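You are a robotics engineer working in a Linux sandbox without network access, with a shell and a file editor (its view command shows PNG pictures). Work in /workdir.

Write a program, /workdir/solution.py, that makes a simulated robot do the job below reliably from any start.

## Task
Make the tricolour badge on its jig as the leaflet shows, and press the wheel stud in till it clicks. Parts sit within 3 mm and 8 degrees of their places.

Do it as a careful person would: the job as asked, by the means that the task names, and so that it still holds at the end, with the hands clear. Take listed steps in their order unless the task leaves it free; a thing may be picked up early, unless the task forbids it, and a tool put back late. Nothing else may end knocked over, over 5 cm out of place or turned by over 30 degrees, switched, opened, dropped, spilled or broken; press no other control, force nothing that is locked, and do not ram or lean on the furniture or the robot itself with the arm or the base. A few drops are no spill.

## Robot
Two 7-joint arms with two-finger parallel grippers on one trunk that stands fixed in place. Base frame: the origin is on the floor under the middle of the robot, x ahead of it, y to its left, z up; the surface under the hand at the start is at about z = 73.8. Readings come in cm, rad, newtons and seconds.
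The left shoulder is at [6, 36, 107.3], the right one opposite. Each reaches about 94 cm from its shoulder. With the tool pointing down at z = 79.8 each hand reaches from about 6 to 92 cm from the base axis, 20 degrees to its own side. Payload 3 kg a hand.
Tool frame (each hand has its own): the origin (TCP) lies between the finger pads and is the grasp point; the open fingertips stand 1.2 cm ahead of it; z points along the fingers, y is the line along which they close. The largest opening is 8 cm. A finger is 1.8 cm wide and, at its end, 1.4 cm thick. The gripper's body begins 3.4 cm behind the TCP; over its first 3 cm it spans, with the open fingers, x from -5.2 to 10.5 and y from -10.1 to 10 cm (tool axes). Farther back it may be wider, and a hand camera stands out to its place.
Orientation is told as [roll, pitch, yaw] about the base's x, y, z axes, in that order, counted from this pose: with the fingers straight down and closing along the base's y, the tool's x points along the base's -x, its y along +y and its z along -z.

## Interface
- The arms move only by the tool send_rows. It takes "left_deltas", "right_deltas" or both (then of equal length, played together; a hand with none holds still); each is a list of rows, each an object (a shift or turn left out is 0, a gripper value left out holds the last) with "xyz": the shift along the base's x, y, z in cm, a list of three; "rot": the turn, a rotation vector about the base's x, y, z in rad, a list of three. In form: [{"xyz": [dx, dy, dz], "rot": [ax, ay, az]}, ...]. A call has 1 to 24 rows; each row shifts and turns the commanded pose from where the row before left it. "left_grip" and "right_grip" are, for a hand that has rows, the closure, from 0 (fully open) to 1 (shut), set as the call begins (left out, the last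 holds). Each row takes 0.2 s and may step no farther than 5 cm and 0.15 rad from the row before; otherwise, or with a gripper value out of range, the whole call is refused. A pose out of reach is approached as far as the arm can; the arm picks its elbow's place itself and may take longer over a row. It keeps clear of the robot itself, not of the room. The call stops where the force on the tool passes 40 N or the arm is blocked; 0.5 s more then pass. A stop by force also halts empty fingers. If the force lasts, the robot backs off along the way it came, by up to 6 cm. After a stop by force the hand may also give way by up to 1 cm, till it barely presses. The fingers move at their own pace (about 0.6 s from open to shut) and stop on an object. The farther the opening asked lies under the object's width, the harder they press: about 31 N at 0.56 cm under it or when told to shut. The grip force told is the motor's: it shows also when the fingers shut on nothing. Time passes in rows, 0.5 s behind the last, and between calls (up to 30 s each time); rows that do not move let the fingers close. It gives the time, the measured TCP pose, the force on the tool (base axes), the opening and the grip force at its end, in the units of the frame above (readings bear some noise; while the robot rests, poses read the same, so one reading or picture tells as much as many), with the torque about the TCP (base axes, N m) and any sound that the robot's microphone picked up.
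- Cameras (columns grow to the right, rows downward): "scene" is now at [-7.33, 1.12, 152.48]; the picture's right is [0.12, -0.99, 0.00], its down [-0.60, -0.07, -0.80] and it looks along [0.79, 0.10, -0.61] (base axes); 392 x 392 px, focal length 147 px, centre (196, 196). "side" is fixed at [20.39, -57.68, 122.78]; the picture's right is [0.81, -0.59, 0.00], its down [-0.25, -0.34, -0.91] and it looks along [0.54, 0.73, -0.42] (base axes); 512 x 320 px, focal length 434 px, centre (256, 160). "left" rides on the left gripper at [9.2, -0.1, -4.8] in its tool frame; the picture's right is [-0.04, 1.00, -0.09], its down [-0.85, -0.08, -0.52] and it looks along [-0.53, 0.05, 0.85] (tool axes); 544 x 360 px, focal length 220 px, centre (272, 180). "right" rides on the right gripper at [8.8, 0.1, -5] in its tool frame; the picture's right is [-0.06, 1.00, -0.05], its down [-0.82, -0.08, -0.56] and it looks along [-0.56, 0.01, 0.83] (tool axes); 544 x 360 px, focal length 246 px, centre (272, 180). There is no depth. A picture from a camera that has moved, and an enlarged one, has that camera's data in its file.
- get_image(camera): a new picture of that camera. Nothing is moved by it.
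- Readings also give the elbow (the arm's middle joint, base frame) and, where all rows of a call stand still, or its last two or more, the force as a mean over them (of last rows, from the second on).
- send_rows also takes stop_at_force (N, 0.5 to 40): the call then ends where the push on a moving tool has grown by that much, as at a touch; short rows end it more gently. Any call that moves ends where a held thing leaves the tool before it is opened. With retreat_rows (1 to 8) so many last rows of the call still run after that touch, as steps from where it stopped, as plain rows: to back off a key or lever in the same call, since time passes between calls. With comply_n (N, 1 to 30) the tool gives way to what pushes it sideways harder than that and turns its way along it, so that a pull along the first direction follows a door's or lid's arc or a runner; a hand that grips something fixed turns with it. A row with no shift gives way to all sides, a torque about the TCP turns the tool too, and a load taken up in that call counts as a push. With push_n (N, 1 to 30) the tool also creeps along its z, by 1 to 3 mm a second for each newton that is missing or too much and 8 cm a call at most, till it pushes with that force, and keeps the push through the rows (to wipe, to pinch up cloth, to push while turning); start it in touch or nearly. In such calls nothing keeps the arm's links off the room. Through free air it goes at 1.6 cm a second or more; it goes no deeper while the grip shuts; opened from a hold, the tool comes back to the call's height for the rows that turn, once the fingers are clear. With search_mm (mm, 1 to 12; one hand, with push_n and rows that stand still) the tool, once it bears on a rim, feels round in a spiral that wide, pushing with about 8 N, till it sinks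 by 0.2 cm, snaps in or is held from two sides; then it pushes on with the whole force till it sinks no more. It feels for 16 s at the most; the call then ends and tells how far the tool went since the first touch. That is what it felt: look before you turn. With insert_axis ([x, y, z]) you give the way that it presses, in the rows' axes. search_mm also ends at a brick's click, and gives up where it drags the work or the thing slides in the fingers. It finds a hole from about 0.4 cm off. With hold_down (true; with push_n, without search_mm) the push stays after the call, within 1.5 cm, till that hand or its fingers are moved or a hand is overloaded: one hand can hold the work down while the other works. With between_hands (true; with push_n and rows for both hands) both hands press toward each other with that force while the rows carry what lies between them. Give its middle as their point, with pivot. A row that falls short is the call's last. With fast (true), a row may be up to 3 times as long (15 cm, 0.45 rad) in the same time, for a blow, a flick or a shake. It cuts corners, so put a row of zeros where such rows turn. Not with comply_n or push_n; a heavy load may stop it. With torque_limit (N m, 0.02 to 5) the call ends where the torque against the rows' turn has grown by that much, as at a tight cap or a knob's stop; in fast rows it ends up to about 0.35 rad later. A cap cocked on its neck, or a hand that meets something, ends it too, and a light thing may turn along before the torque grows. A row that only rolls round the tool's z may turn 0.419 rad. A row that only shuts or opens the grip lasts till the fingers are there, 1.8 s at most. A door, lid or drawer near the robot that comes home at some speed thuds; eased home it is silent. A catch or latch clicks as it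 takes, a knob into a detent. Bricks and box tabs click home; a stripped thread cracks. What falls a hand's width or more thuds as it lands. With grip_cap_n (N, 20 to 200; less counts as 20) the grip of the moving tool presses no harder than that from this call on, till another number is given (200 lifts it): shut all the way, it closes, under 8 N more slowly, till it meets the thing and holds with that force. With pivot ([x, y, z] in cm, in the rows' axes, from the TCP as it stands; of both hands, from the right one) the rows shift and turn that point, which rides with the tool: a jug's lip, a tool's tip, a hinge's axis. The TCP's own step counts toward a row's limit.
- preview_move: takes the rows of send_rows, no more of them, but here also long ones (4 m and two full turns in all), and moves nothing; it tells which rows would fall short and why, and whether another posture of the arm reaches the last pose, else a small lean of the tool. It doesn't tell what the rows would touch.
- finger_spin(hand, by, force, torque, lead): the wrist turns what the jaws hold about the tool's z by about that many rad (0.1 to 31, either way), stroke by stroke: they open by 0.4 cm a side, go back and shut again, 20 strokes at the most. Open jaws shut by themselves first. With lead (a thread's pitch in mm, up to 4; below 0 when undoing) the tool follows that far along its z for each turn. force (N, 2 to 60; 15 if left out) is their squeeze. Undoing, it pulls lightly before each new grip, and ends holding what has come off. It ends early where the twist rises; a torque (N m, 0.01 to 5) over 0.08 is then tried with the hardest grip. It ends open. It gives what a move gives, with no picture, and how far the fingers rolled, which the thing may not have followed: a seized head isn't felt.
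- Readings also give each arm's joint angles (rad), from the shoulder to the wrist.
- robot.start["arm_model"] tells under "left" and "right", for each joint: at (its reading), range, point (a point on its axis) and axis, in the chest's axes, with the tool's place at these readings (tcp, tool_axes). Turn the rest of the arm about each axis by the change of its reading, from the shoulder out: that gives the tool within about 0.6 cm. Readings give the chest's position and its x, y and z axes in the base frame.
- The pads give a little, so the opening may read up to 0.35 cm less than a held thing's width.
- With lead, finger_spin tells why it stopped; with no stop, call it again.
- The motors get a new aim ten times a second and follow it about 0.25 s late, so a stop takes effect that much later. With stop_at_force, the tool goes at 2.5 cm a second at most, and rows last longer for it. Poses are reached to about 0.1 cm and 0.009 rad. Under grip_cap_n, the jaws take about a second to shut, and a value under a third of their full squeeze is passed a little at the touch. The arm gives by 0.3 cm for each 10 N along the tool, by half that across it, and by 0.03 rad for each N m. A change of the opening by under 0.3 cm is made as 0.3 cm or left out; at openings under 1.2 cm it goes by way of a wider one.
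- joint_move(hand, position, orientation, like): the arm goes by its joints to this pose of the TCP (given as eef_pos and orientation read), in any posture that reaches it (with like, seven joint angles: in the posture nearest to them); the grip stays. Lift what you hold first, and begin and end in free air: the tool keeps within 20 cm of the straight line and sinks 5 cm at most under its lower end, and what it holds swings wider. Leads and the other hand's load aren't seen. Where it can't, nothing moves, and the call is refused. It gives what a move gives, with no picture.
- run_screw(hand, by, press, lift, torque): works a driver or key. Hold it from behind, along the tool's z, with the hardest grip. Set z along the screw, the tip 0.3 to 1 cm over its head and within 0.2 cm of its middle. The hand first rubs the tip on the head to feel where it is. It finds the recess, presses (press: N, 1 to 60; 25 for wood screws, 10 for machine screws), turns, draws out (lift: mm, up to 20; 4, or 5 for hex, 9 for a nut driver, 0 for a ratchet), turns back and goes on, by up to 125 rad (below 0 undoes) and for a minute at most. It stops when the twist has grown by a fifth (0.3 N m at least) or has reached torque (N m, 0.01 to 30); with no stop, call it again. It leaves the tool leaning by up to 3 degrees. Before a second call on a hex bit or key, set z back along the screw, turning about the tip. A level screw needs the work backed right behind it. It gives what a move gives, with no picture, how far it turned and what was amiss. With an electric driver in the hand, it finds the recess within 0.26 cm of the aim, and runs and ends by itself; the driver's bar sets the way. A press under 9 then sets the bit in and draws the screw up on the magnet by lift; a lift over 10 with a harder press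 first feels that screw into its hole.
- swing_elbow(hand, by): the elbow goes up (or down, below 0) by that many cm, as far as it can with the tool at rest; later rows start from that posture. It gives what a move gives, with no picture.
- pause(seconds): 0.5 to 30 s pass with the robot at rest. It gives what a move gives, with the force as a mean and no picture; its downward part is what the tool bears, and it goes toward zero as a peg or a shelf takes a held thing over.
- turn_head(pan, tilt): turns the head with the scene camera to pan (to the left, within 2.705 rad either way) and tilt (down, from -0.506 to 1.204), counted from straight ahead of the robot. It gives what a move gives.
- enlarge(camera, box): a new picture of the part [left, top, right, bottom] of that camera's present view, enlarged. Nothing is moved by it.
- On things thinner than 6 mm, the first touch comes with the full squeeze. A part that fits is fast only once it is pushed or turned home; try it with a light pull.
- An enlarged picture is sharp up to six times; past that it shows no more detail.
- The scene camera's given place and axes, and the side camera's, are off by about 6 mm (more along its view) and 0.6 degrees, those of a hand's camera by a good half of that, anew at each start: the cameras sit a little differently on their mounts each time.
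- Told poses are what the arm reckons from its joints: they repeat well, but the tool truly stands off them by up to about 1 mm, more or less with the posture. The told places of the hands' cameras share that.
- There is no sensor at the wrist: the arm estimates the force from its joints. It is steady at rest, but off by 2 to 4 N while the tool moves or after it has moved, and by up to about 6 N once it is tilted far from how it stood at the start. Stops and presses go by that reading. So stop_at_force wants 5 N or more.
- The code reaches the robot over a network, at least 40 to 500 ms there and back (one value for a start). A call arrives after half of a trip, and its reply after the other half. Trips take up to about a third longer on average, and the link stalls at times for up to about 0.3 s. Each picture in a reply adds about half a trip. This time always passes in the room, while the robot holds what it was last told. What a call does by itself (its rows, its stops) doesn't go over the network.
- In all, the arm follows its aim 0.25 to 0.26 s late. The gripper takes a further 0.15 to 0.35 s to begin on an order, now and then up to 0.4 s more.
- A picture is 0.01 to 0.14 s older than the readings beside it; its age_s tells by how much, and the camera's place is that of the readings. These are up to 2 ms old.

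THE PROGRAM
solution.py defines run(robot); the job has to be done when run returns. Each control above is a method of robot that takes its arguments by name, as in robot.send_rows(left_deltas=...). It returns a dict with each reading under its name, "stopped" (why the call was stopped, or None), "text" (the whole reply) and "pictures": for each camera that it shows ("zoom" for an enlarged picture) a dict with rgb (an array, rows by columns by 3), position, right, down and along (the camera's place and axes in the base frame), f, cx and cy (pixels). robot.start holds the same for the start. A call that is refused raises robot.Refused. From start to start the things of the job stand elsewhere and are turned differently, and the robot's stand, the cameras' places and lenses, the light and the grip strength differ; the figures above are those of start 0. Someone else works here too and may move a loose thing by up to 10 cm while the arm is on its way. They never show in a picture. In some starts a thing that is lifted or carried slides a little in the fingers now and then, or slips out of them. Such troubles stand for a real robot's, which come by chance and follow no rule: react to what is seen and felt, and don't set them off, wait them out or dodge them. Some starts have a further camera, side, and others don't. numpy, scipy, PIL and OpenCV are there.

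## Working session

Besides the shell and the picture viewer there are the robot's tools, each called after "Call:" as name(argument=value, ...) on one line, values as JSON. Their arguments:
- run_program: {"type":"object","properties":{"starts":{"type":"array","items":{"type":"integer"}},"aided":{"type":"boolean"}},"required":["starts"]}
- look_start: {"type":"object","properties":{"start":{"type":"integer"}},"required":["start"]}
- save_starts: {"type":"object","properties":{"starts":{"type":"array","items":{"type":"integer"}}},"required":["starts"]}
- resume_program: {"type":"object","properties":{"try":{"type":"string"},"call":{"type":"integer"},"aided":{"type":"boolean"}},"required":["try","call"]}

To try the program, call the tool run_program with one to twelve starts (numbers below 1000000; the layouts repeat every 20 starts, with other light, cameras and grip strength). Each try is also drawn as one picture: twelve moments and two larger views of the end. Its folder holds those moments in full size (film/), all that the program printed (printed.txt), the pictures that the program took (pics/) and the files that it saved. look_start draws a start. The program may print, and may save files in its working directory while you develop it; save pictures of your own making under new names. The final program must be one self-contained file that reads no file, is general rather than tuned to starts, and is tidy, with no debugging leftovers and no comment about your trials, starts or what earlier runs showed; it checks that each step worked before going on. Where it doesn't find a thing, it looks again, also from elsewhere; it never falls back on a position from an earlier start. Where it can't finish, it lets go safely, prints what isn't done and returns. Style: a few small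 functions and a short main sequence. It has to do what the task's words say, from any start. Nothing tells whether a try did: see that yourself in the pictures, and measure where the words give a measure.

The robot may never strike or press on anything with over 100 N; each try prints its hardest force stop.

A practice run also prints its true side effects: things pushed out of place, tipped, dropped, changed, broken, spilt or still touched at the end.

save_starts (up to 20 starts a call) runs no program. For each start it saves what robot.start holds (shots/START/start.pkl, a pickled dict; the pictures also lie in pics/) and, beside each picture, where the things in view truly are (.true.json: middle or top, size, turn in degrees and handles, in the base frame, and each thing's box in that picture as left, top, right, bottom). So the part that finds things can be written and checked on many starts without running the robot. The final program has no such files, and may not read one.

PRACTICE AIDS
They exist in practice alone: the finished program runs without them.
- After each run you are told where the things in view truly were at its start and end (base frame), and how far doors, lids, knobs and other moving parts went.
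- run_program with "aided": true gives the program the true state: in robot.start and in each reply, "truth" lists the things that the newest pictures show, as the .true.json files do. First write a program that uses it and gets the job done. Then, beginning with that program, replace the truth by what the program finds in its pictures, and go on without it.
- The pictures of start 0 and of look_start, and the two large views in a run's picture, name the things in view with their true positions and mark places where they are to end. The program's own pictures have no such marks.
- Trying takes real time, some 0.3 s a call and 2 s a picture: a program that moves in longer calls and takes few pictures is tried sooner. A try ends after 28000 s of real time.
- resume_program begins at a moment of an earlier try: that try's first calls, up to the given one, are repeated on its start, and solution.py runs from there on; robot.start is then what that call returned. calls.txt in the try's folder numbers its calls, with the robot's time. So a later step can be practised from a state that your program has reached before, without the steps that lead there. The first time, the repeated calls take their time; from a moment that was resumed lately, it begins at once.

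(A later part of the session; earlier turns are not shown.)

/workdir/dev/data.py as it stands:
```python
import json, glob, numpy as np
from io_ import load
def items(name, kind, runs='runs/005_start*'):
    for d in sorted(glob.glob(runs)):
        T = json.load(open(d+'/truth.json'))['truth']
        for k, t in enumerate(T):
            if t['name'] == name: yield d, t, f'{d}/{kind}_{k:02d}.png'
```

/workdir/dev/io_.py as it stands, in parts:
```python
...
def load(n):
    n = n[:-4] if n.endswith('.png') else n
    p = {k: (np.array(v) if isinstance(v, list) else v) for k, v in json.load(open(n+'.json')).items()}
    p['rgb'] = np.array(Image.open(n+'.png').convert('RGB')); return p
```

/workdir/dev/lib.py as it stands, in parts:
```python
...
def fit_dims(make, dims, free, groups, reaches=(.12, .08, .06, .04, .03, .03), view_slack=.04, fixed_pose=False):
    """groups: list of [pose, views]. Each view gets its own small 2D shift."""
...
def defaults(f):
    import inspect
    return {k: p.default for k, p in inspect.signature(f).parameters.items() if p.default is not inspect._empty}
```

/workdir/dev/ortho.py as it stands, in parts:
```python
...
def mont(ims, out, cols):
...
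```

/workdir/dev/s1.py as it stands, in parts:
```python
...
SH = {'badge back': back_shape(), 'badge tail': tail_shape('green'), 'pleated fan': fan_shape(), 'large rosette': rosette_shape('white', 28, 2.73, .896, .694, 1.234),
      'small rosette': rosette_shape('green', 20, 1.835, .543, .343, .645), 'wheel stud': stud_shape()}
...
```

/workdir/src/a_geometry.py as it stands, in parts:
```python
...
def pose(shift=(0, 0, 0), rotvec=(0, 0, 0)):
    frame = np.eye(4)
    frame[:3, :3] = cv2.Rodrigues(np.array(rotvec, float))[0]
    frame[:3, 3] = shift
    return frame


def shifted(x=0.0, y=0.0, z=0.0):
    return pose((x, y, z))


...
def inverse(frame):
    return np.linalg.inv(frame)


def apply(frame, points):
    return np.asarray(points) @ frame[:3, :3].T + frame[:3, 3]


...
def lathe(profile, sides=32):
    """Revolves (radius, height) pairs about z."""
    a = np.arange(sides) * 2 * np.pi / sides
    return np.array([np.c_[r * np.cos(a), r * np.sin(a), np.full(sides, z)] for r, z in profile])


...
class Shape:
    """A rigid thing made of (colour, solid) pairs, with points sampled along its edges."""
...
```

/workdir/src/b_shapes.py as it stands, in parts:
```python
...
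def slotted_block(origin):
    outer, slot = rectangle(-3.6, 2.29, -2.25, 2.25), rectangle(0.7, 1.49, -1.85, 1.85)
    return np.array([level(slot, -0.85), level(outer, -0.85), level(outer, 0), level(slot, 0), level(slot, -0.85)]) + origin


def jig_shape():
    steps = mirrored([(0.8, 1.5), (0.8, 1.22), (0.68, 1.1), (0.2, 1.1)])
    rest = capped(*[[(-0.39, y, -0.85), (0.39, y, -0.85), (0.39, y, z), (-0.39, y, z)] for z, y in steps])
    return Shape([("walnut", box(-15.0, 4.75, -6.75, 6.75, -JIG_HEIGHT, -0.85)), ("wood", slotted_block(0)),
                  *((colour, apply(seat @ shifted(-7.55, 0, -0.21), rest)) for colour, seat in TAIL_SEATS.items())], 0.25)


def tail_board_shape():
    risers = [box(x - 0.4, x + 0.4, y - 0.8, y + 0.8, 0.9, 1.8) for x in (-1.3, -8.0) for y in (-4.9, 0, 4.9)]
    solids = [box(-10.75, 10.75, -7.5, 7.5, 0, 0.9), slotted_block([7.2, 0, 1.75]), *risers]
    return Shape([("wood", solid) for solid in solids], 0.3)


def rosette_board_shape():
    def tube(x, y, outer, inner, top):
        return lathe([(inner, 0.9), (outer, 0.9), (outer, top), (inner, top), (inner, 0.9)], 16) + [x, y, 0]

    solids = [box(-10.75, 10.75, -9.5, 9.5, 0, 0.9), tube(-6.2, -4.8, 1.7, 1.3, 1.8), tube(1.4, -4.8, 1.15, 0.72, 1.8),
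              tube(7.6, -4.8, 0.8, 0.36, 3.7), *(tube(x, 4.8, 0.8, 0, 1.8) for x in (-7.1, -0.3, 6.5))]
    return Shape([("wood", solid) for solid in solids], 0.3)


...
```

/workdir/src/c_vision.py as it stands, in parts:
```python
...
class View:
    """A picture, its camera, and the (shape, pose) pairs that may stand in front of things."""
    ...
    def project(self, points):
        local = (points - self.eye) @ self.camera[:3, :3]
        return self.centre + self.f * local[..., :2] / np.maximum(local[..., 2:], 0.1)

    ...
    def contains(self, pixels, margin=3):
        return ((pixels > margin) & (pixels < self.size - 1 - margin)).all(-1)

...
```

View /tmp/a.png

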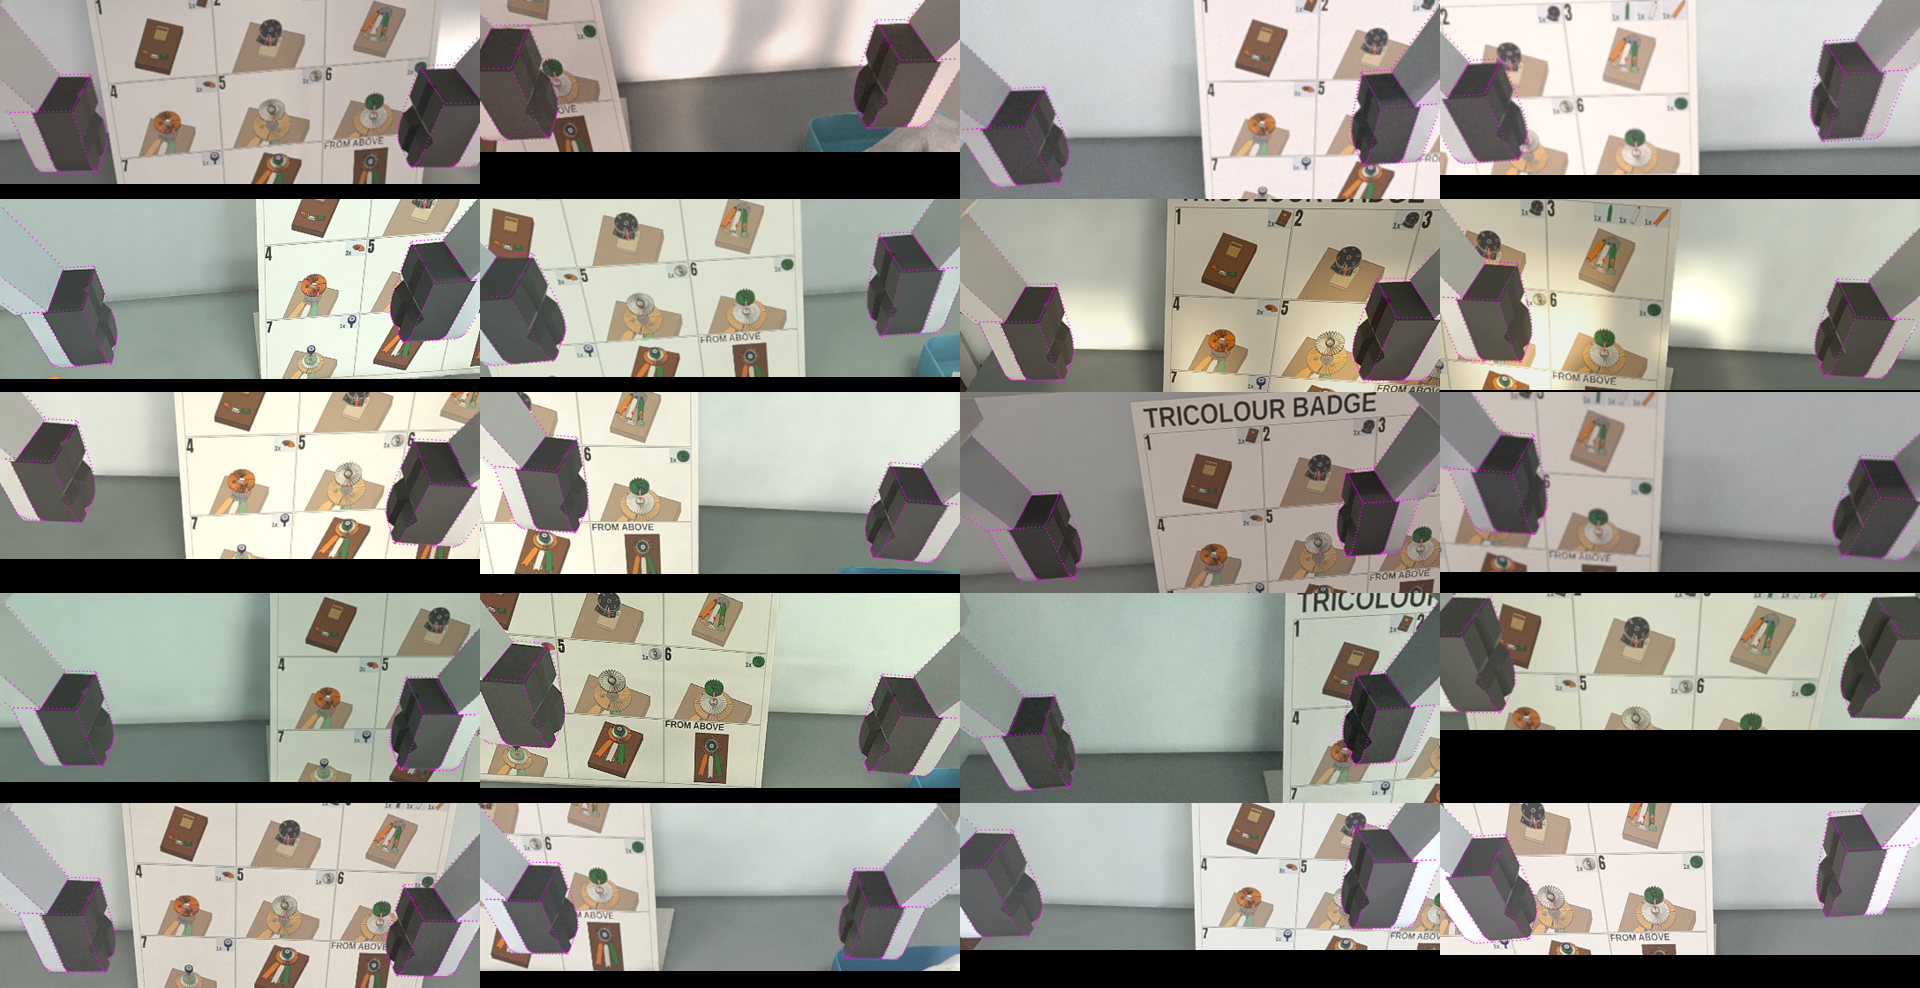

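```bash
cd /workdir && cat > dev/s3.py <<'EOF'
src = open('/workdir/dev/s1.py').read().split("if __name__")[0]; exec(src)
import json, glob, pickle
out = pickle.load(open('dev/s2.pkl', 'rb'))
def m_tb(L=10.75, W=7.5, bx=7.2, bz=1.75, x1=-1.3, x2=-8., y=4.9, a=.4, b=.8, z=1.8, z0=0.):
    risers = [box(x - a, x + a, yy - b, yy + b, 0.9, z) for x in (x1, x2) for yy in (-y, 0, y)]
    return Shape([("wood", s) for s in [box(-L, L, -W, W, z0, 0.9), slotted_block([bx, 0, bz]), *risers]], 0.3)
def m_rb(L=10.75, W=9.5, x1=-6.2, x2=1.4, x3=7.6, y=-4.8, o1=1.7, i1=1.3, o2=1.15, i2=.72, o3=.8, i3=.36, z=1.8, z3=3.7, z0=0.):
    def tube(x, y, outer, inner, top):
        return lathe([(inner, 0.9), (outer, 0.9), (outer, top), (inner, top), (inner, 0.9)], 16) + [x, y, 0]
    return Shape([("wood", s) for s in [box(-L, L, -W, W, z0, 0.9), tube(x1, y, o1, i1, z), tube(x2, y, o2, i2, z), tube(x3, y, o3, i3, z3)]], .3)
G = {'tail board': [], 'rosette board': [], 'badge jig': []}; ped = []
for d in sorted(glob.glob('runs/005*')):
    J = json.load(open(d+'/truth.json'))['truth']
    parts = [(SH[t['name']], out[d, k, 'near']) for k, t in enumerate(J) if t['name'] in SH]
    for t in J:
        if t['name'] in G:
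            T = pose([*t['centre'][:2], t['foot_top_z'][0]], [0, 0, (t['yaw']+90)*DEG])
            if t['name'] == 'badge jig':
                G[t['name']].append([T @ shifted(5.15, 0, 3.45), [View(load(f'{d}/jig_{h}'), out[d, h]) for h in ('left', 'right')], t]); continue
            h = 'left' if 'tail' in t['name'] else 'right'
            G[t['name']].append([T, [View(load(f'{d}/near_{k:02d}'), out[d, h], parts[:4] if h == 'left' else parts[4:]) for k in (range(4) if h == 'left' else range(4, 10))], parts])
R = (.4, .3, .2, .15, .1, .08, .06)
for n, m in (('tail board', m_tb), ('rosette board', m_rb)):
    g = [x[:2] for x in G[n]]
    fit_dims(m, defaults(m), list(defaults(m)), g, R)
print(np.median([[apply(inverse(a[0]) @ p, [FAN_EYELET, 0, 0]) for s, p in x[2][4:7]] for a, x in zip(g, G['rosette board'])], 0).round(2))
JD = dict(x0=-15.0, x1=4.743, w=6.766, z1=-0.846, bx0=-3.6, bx1=2.282, bw=2.258, sx0=0.684, sx1=1.468, sw=1.857, ox=-10.255, oy=3.716, oa=0.244, rl=0.393, rw=1.508, rz=0.185, rt=0.772, cx=-10.97, z0=-3.5, ri=1.1, rc=.12)
g = [x[:2] for x in G['badge jig']]
fit_dims(m_jig, JD, [k for k in JD if k not in ('ri', 'rc')], g, R, .1)
print(np.array([[*apply(inverse(a[0]), x[2]['centre']), a[0][2, 3]-x[2]['foot_top_z'][0]] for a, x in zip(g, G['badge jig'])]).round(2))
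EOF
time python dev/s3.py
```

```text
L=10.773, W=7.499, bx=7.235, bz=1.742, x1=-1.384, x2=-7.997, y=4.823, a=0.366, b=0.684, z=1.839, z0=0.180 | med 0.0086
   offs [[-0.01, 0.0, 0.01], [0.01, -0.01, -0.02], [-0.0, 0.0, 0.02], [0.0, 0.0, -0.01], [0.02, 0.08, 0.07], [0.03, -0.02, -0.02], [-0.02, -0.03, -0.03], [-0.04, -0.03, -0.01], [-0.04, -0.02, 0.0], [0.01, 0.01, 0.04], [0.01, -0.01, -0.02], [0.01, 0.02, -0.02], [-0.02, 0.04, -0.03], [-0.03, -0.04, 0.02], [0.05, -0.02, -0.03], [-0.01, 0.02, 0.03], [-0.01, -0.07, 0.04], [-0.01, 0.03, -0.04], [0.03, -0.02, 0.02], [-0.0, 0.05, -0.02], [-0.02, -0.03, 0.01], [0.01, 0.0, -0.02], [0.02, 0.03, 0.01], [-0.01, -0.0, 0.0], [-0.1, 0.01, -0.0], [0.06, -0.02, -0.02], [-0.01, -0.0, -0.05], [0.05, 0.01, 0.07], [-0.02, 0.02, -0.02], [-0.0, -0.01, -0.0], [0.01, -0.02, 0.02], [0.02, 0.01, -0.0], [-0.02, 0.0, -0.0], [0.02, 0.01, 0.02], [-0.0, -0.01, -0.02], [0.01, -0.0, 0.0], [-0.02, 0.03, 0.0], [0.03, 0.02, 0.0], [-0.0, -0.06, -0.02], [-0.01, 0.01, 0.02]]
L=10.680, W=9.463, x1=-6.206, x2=1.411, x3=7.617, y=-4.804, o1=1.695, i1=1.329, o2=1.095, i2=0.734, o3=0.800, i3=0.369, z=1.889, z3=3.695, z0=-0.038 | med 0.0064
   offs [[-0.0, -0.01, -0.01], [0.02, -0.0, 0.01], [0.0, -0.02, -0.01], [0.02, 0.01, 0.02], [-0.01, 0.05, 0.0], [-0.02, -0.02, -0.01], [0.03, 0.04, -0.01], [-0.0, -0.01, -0.0], [0.0, -0.03, 0.0], [-0.04, 0.01, 0.02], [0.01, -0.0, 0.01], [-0.01, -0.01, -0.01], [-0.02, 0.01, 0.01], [-0.0, -0.01, -0.01], [-0.01, 0.01, -0.01], [0.01, -0.04, 0.01], [-0.0, -0.01, 0.01], [0.02, 0.03, -0.0], [-0.03, 0.0, 0.0], [0.0, 0.0, 0.0], [0.02, -0.03, -0.01], [0.02, 0.05, 0.04], [0.01, -0.01, -0.0], [-0.02, -0.03, -0.02], [-0.02, 0.02, 0.04], [0.02, -0.03, -0.02], [-0.0, 0.0, -0.0], [0.04, -0.03, -0.04], [-0.02, -0.01, -0.0], [-0.02, 0.04, 0.03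], [-0.03, -0.01, -0.01], [0.0, -0.01, -0.01], [0.02, -0.02, 0.01], [0.01, 0.08, 0.01], [0.0, 0.02, 0.01], [-0.01, -0.05, -0.01], [-0.02, 0.01, 0.01], [0.02, -0.02, 0.01], [0.01, -0.02, -0.0], [-0.02, -0.01, -0.02], [0.02, 0.03, 0.02], [-0.02, 0.0, -0.01], [0.01, -0.01, -0.0], [-0.0, -0.02, -0.02], [-0.04, -0.0, -0.04], [0.02, -0.04, 0.02], [-0.0, 0.02, -0.01], [0.01, 0.05, 0.05], [-0.03, -0.03, -0.02], [0.04, 0.05, 0.05], [-0.0, -0.02, -0.0], [-0.03, 0.01, -0.01], [-0.0, -0.01, -0.01], [0.03, -0.01, 0.0], [-0.01, -0.04, -0.03], [0.0, 0.04, 0.01], [-0.0, 0.04, 0.01], [-0.01, -0.07, -0.0], [0.01, 0.01, -0.01], [0.01, 0.02, 0.03]]
[[-7.19  4.81  1.82]
 [-0.38  4.81  1.84]
 [ 6.4   4.81  1.82]]
x0=-15.135(±0.10), x1=4.740(±0.10), w=6.726, z1=-0.847, bx0=-3.547(±0.10), bx1=2.291(±0.10), bw=2.256, sx0=0.693(±0.10), sx1=1.463(±0.10), sw=1.844, ox=-10.218(±0.10), oy=3.711, oa=0.245, rl=0.395, rw=1.508, rz=0.164, rt=0.775, cx=-10.937(±0.10), z0=-3.319 | med 0.0198
   offs [[-0.06, 0.03, -0.17], [0.06, -0.03, 0.16], [-0.1, -0.05, -0.08], [0.1, 0.05, 0.08], [-0.09, 0.09, -0.12], [0.09, -0.09, 0.12], [-0.06, 0.12, -0.17], [0.06, -0.12, 0.17], [0.03, -0.06, -0.08], [-0.03, 0.06, 0.08], [0.06, -0.1, -0.07], [-0.06, 0.1, 0.07], [0.02, -0.06, 0.07], [-0.02, 0.06, -0.07], [-0.04, -0.01, -0.01], [0.04, 0.01, 0.01], [0.02, -0.0, 0.1], [-0.02, 0.0, -0.1], [-0.14, 0.03, -0.12], [0.14, -0.03, 0.12]]
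[[-5.21  0.01 -1.3   3.39]
 [-5.1   0.14 -1.3   3.49]
 [-5.3   0.02 -1.33  3.52]
 [-5.23  0.03 -1.29  3.38]
 [-5.13 -0.12 -1.42  3.59]
 [-5.   -0.09 -1.32  3.51]
 [-5.37  0.12 -1.4   3.61]
 [-5.23 -0.03 -1.36  3.45]
 [-5.18  0.07 -1.27  3.34]
 [-5.05  0.1  -1.31  3.46]]
real	0m8.241s
user	0m7.514s
sys	0m0.666s
```

```bash
cd /workdir && sed -i 's/box(-15.0, 4.75/box(-15.15, 4.75/; s/rectangle(-3.6, 2.29, -2.25, 2.25), rectangle(0.7, 1.49/rectangle(-3.57, 2.29, -2.25, 2.25), rectangle(0.7, 1.48/; s/box(x - 0.4, x + 0.4, y - 0.8, y + 0.8, 0.9, 1.8) for x in (-1.3, -8.0) for y in (-4.9, 0, 4.9)/box(x - 0.37, x + 0.37, y - 0.7, y + 0.7, 0.9, 1.8) for x in (-1.4, -8.0) for y in (-4.8, 0, 4.8)/; s/1.7, 1.3, 1.8), tube(1.4, -4.8, 1.15, 0.72, 1.8)/1.7, 1.33, 1.88), tube(1.4, -4.8, 1.1, 0.73, 1.88)/; s/(-7.1, -0.3, 6.5)/(-7.2, -0.4, 6.4)/' src/b_shapes.py && cat > dev/s4.py <<'EOF'
src = open('/workdir/dev/s1.py').read().split("if __name__")[0]; exec(src)
import json, glob, pickle
out = pickle.load(open('dev/s2.pkl', 'rb'))
X, Y = np.meshgrid(np.arange(35, 100, .25), np.arange(-50, 50, .25), indexing='ij')
ims = []
for d in sorted(glob.glob('runs/005*')):
    J = json.load(open(d+'/truth.json'))['truth']
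    z = [t for t in J if t['name'] == 'badge jig'][0]['foot_top_z'][0]
    for h in ('left', 'right'):
        v = View(load(f'{d}/wide_{h}'), out[d, h])
        px = v.project(np.dstack([X, Y, X*0+z+2])); top = cv2.remap(v.rgb, px.astype('f4'), None, cv2.INTER_LINEAR)
        ok = v.contains(px) & (top.min(2) > .6*top.max(2)) & (X < 80)
        ref = np.median(top[ok], 0); ims.append(np.clip(top/ref*100, 0, 255).astype('u1')[::-1, ::-1])
        s = ''
        for k, t in enumerate(J):
            if t['name'] in SH or 'board' in t['name'] or 'jig' in t['name']:
                if (h == 'left') != (t['centre'][1] > -3) or k in (5, 6): continue
                r = dict(tail=.5, stud=.5).get(t['name'].split()[-1], 1.2)
                P = np.array(t['centre']) + np.random.uniform(-r, r, (200, 3))*[1, 1, 0]
                if k == 9: P = apply(out[d, k, 'near'], [0, 0, .2]) + np.random.uniform(-.4, .4, (200, 3))
                u = v.project(P).round().astype(int); c = v.rgb[u[:, 1], u[:, 0]]/ref
                s += f" {t['name'].replace('badge ','').replace('pleated ','')[:5]} " + ','.join(f'{x:.2f}' for x in np.median(c, 0))
        print(d[-2:], h[0], ref.round(), s)
mont(ims, '/tmp/a.png', 4)
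EOF
time python dev/s4.py | sort -k2,2 -s
```

```text
20 l [97. 99. 93.]  back 0.51,0.47,0.50 tail 2.00,0.97,0.47 tail 2.03,1.93,1.97 tail 0.38,0.95,0.45 jig 1.00,0.63,0.51 tail  1.80,1.00,0.60
21 l [103. 108. 109.]  back 0.53,0.47,0.48 tail 2.15,1.03,0.21 tail 1.95,1.79,1.77 tail 0.34,0.98,0.47 tail  1.78,1.36,1.08 jig 1.14,0.55,0.34
22 l [130. 150. 134.]  back 0.36,0.34,0.38 tail 1.79,0.90,0.36 tail 1.71,1.58,1.60 tail 0.34,0.86,0.43 tail  0.72,0.87,0.43 jig 0.81,0.48,0.31
23 l [95. 97. 86.]  back 0.59,0.54,0.53 tail 2.16,1.19,0.08 tail 1.73,1.69,1.68 tail 0.31,0.92,0.53 tail  1.35,0.98,0.60
24 l [101. 106.  93.]  back 0.41,0.39,0.44 tail 2.17,1.18,0.51 tail 2.17,1.99,2.07 tail 0.47,1.06,0.64 tail  1.00,0.97,0.61 jig 0.85,0.54,0.35
25 l [78. 77. 73.]  back 0.45,0.43,0.45 tail 2.14,1.20,0.26 tail 2.27,2.14,2.10 tail 0.42,1.07,0.66 tail  0.89,1.05,0.64 jig 1.02,0.62,0.25
26 l [104. 119. 105.]  back 0.41,0.40,0.45 tail 1.98,1.09,0.13 tail 1.90,1.83,1.78 tail 0.25,0.86,0.46 tail  1.84,1.02,0.19
27 l [85. 97. 88.]  back 0.46,0.46,0.49 tail 2.40,0.97,0.16 tail 2.23,2.07,2.05 tail 0.31,1.19,0.43 tail  1.76,1.38,1.22 jig 1.08,0.64,0.26
28 l [108. 112. 104.]  back 0.46,0.42,0.45 tail 2.01,0.98,0.28 tail 1.86,1.75,1.72 tail 0.32,0.94,0.44 tail  0.82,0.87,0.50 jig 0.99,0.58,0.49
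29 l [115. 125. 119.]  back 0.56,0.52,0.56 tail 2.05,1.08,0.36 tail 2.02,1.86,1.87 tail 0.39,1.03,0.53 jig 0.99,0.58,0.36 tail  1.98,1.08,0.47
20 r [94. 91. 86.]  fan 0.76,0.32,0.15 large 1.98,1.68,1.56 small 0.21,0.70,0.21 wheel 0.80,0.83,1.57 roset 1.53,1.22,0.96
21 r [109. 112. 111.]  fan 0.87,0.43,0.12 large 1.27,1.14,1.09 small 0.21,0.52,0.22 wheel 0.49,0.50,0.85 roset 1.80,1.36,0.97
22 r [114. 129. 114.]  fan 0.67,0.29,0.11 large 0.84,0.72,0.71 small 0.14,0.31,0.16 wheel 0.74,0.72,1.10 roset 1.46,1.12,0.84
23 r [88. 91. 81.]  fan 0.97,0.34,0.09 large 1.82,1.59,1.46 small 0.16,0.84,0.23 wheel 0.48,0.52,1.02 roset 1.57,1.23,0.89 jig 1.58,0.74,0.48
24 r [102. 110.  97.]  fan 0.81,0.37,0.19 large 0.93,0.85,0.85 small 0.16,0.43,0.23 wheel 0.47,0.50,0.83 roset 1.46,1.18,0.92
25 r [90. 91. 88.]  fan 1.00,0.42,0.12 large 1.17,1.09,1.05 small 0.19,0.47,0.26 wheel 0.39,0.34,0.67 roset 1.80,1.46,1.09
26 r [162. 163. 132.]  fan 0.57,0.24,0.08 large 1.04,0.97,0.97 small 0.11,0.34,0.11 wheel 0.16,0.19,0.47 roset 1.04,0.91,0.79 jig 0.66,0.42,0.24
27 r [90. 97. 84.]  fan 1.09,0.46,0.05 large 1.19,1.09,1.02 small 0.20,0.54,0.25 wheel 1.33,1.27,1.59 roset 2.48,1.86,1.28
28 r [121. 128. 121.]  fan 0.78,0.36,0.14 large 0.80,0.75,0.75 small 0.17,0.37,0.19 wheel 0.50,0.52,0.94 roset 1.41,1.13,0.83
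29 r [116. 120. 116.]  fan 0.96,0.42,0.27 large 0.99,0.89,0.87 small 0.17,0.47,0.20 wheel 0.26,0.33,0.78 roset 1.56,1.17,0.88
real	0m1.487s
user	0m1.372s
sys	0m0.114s
```

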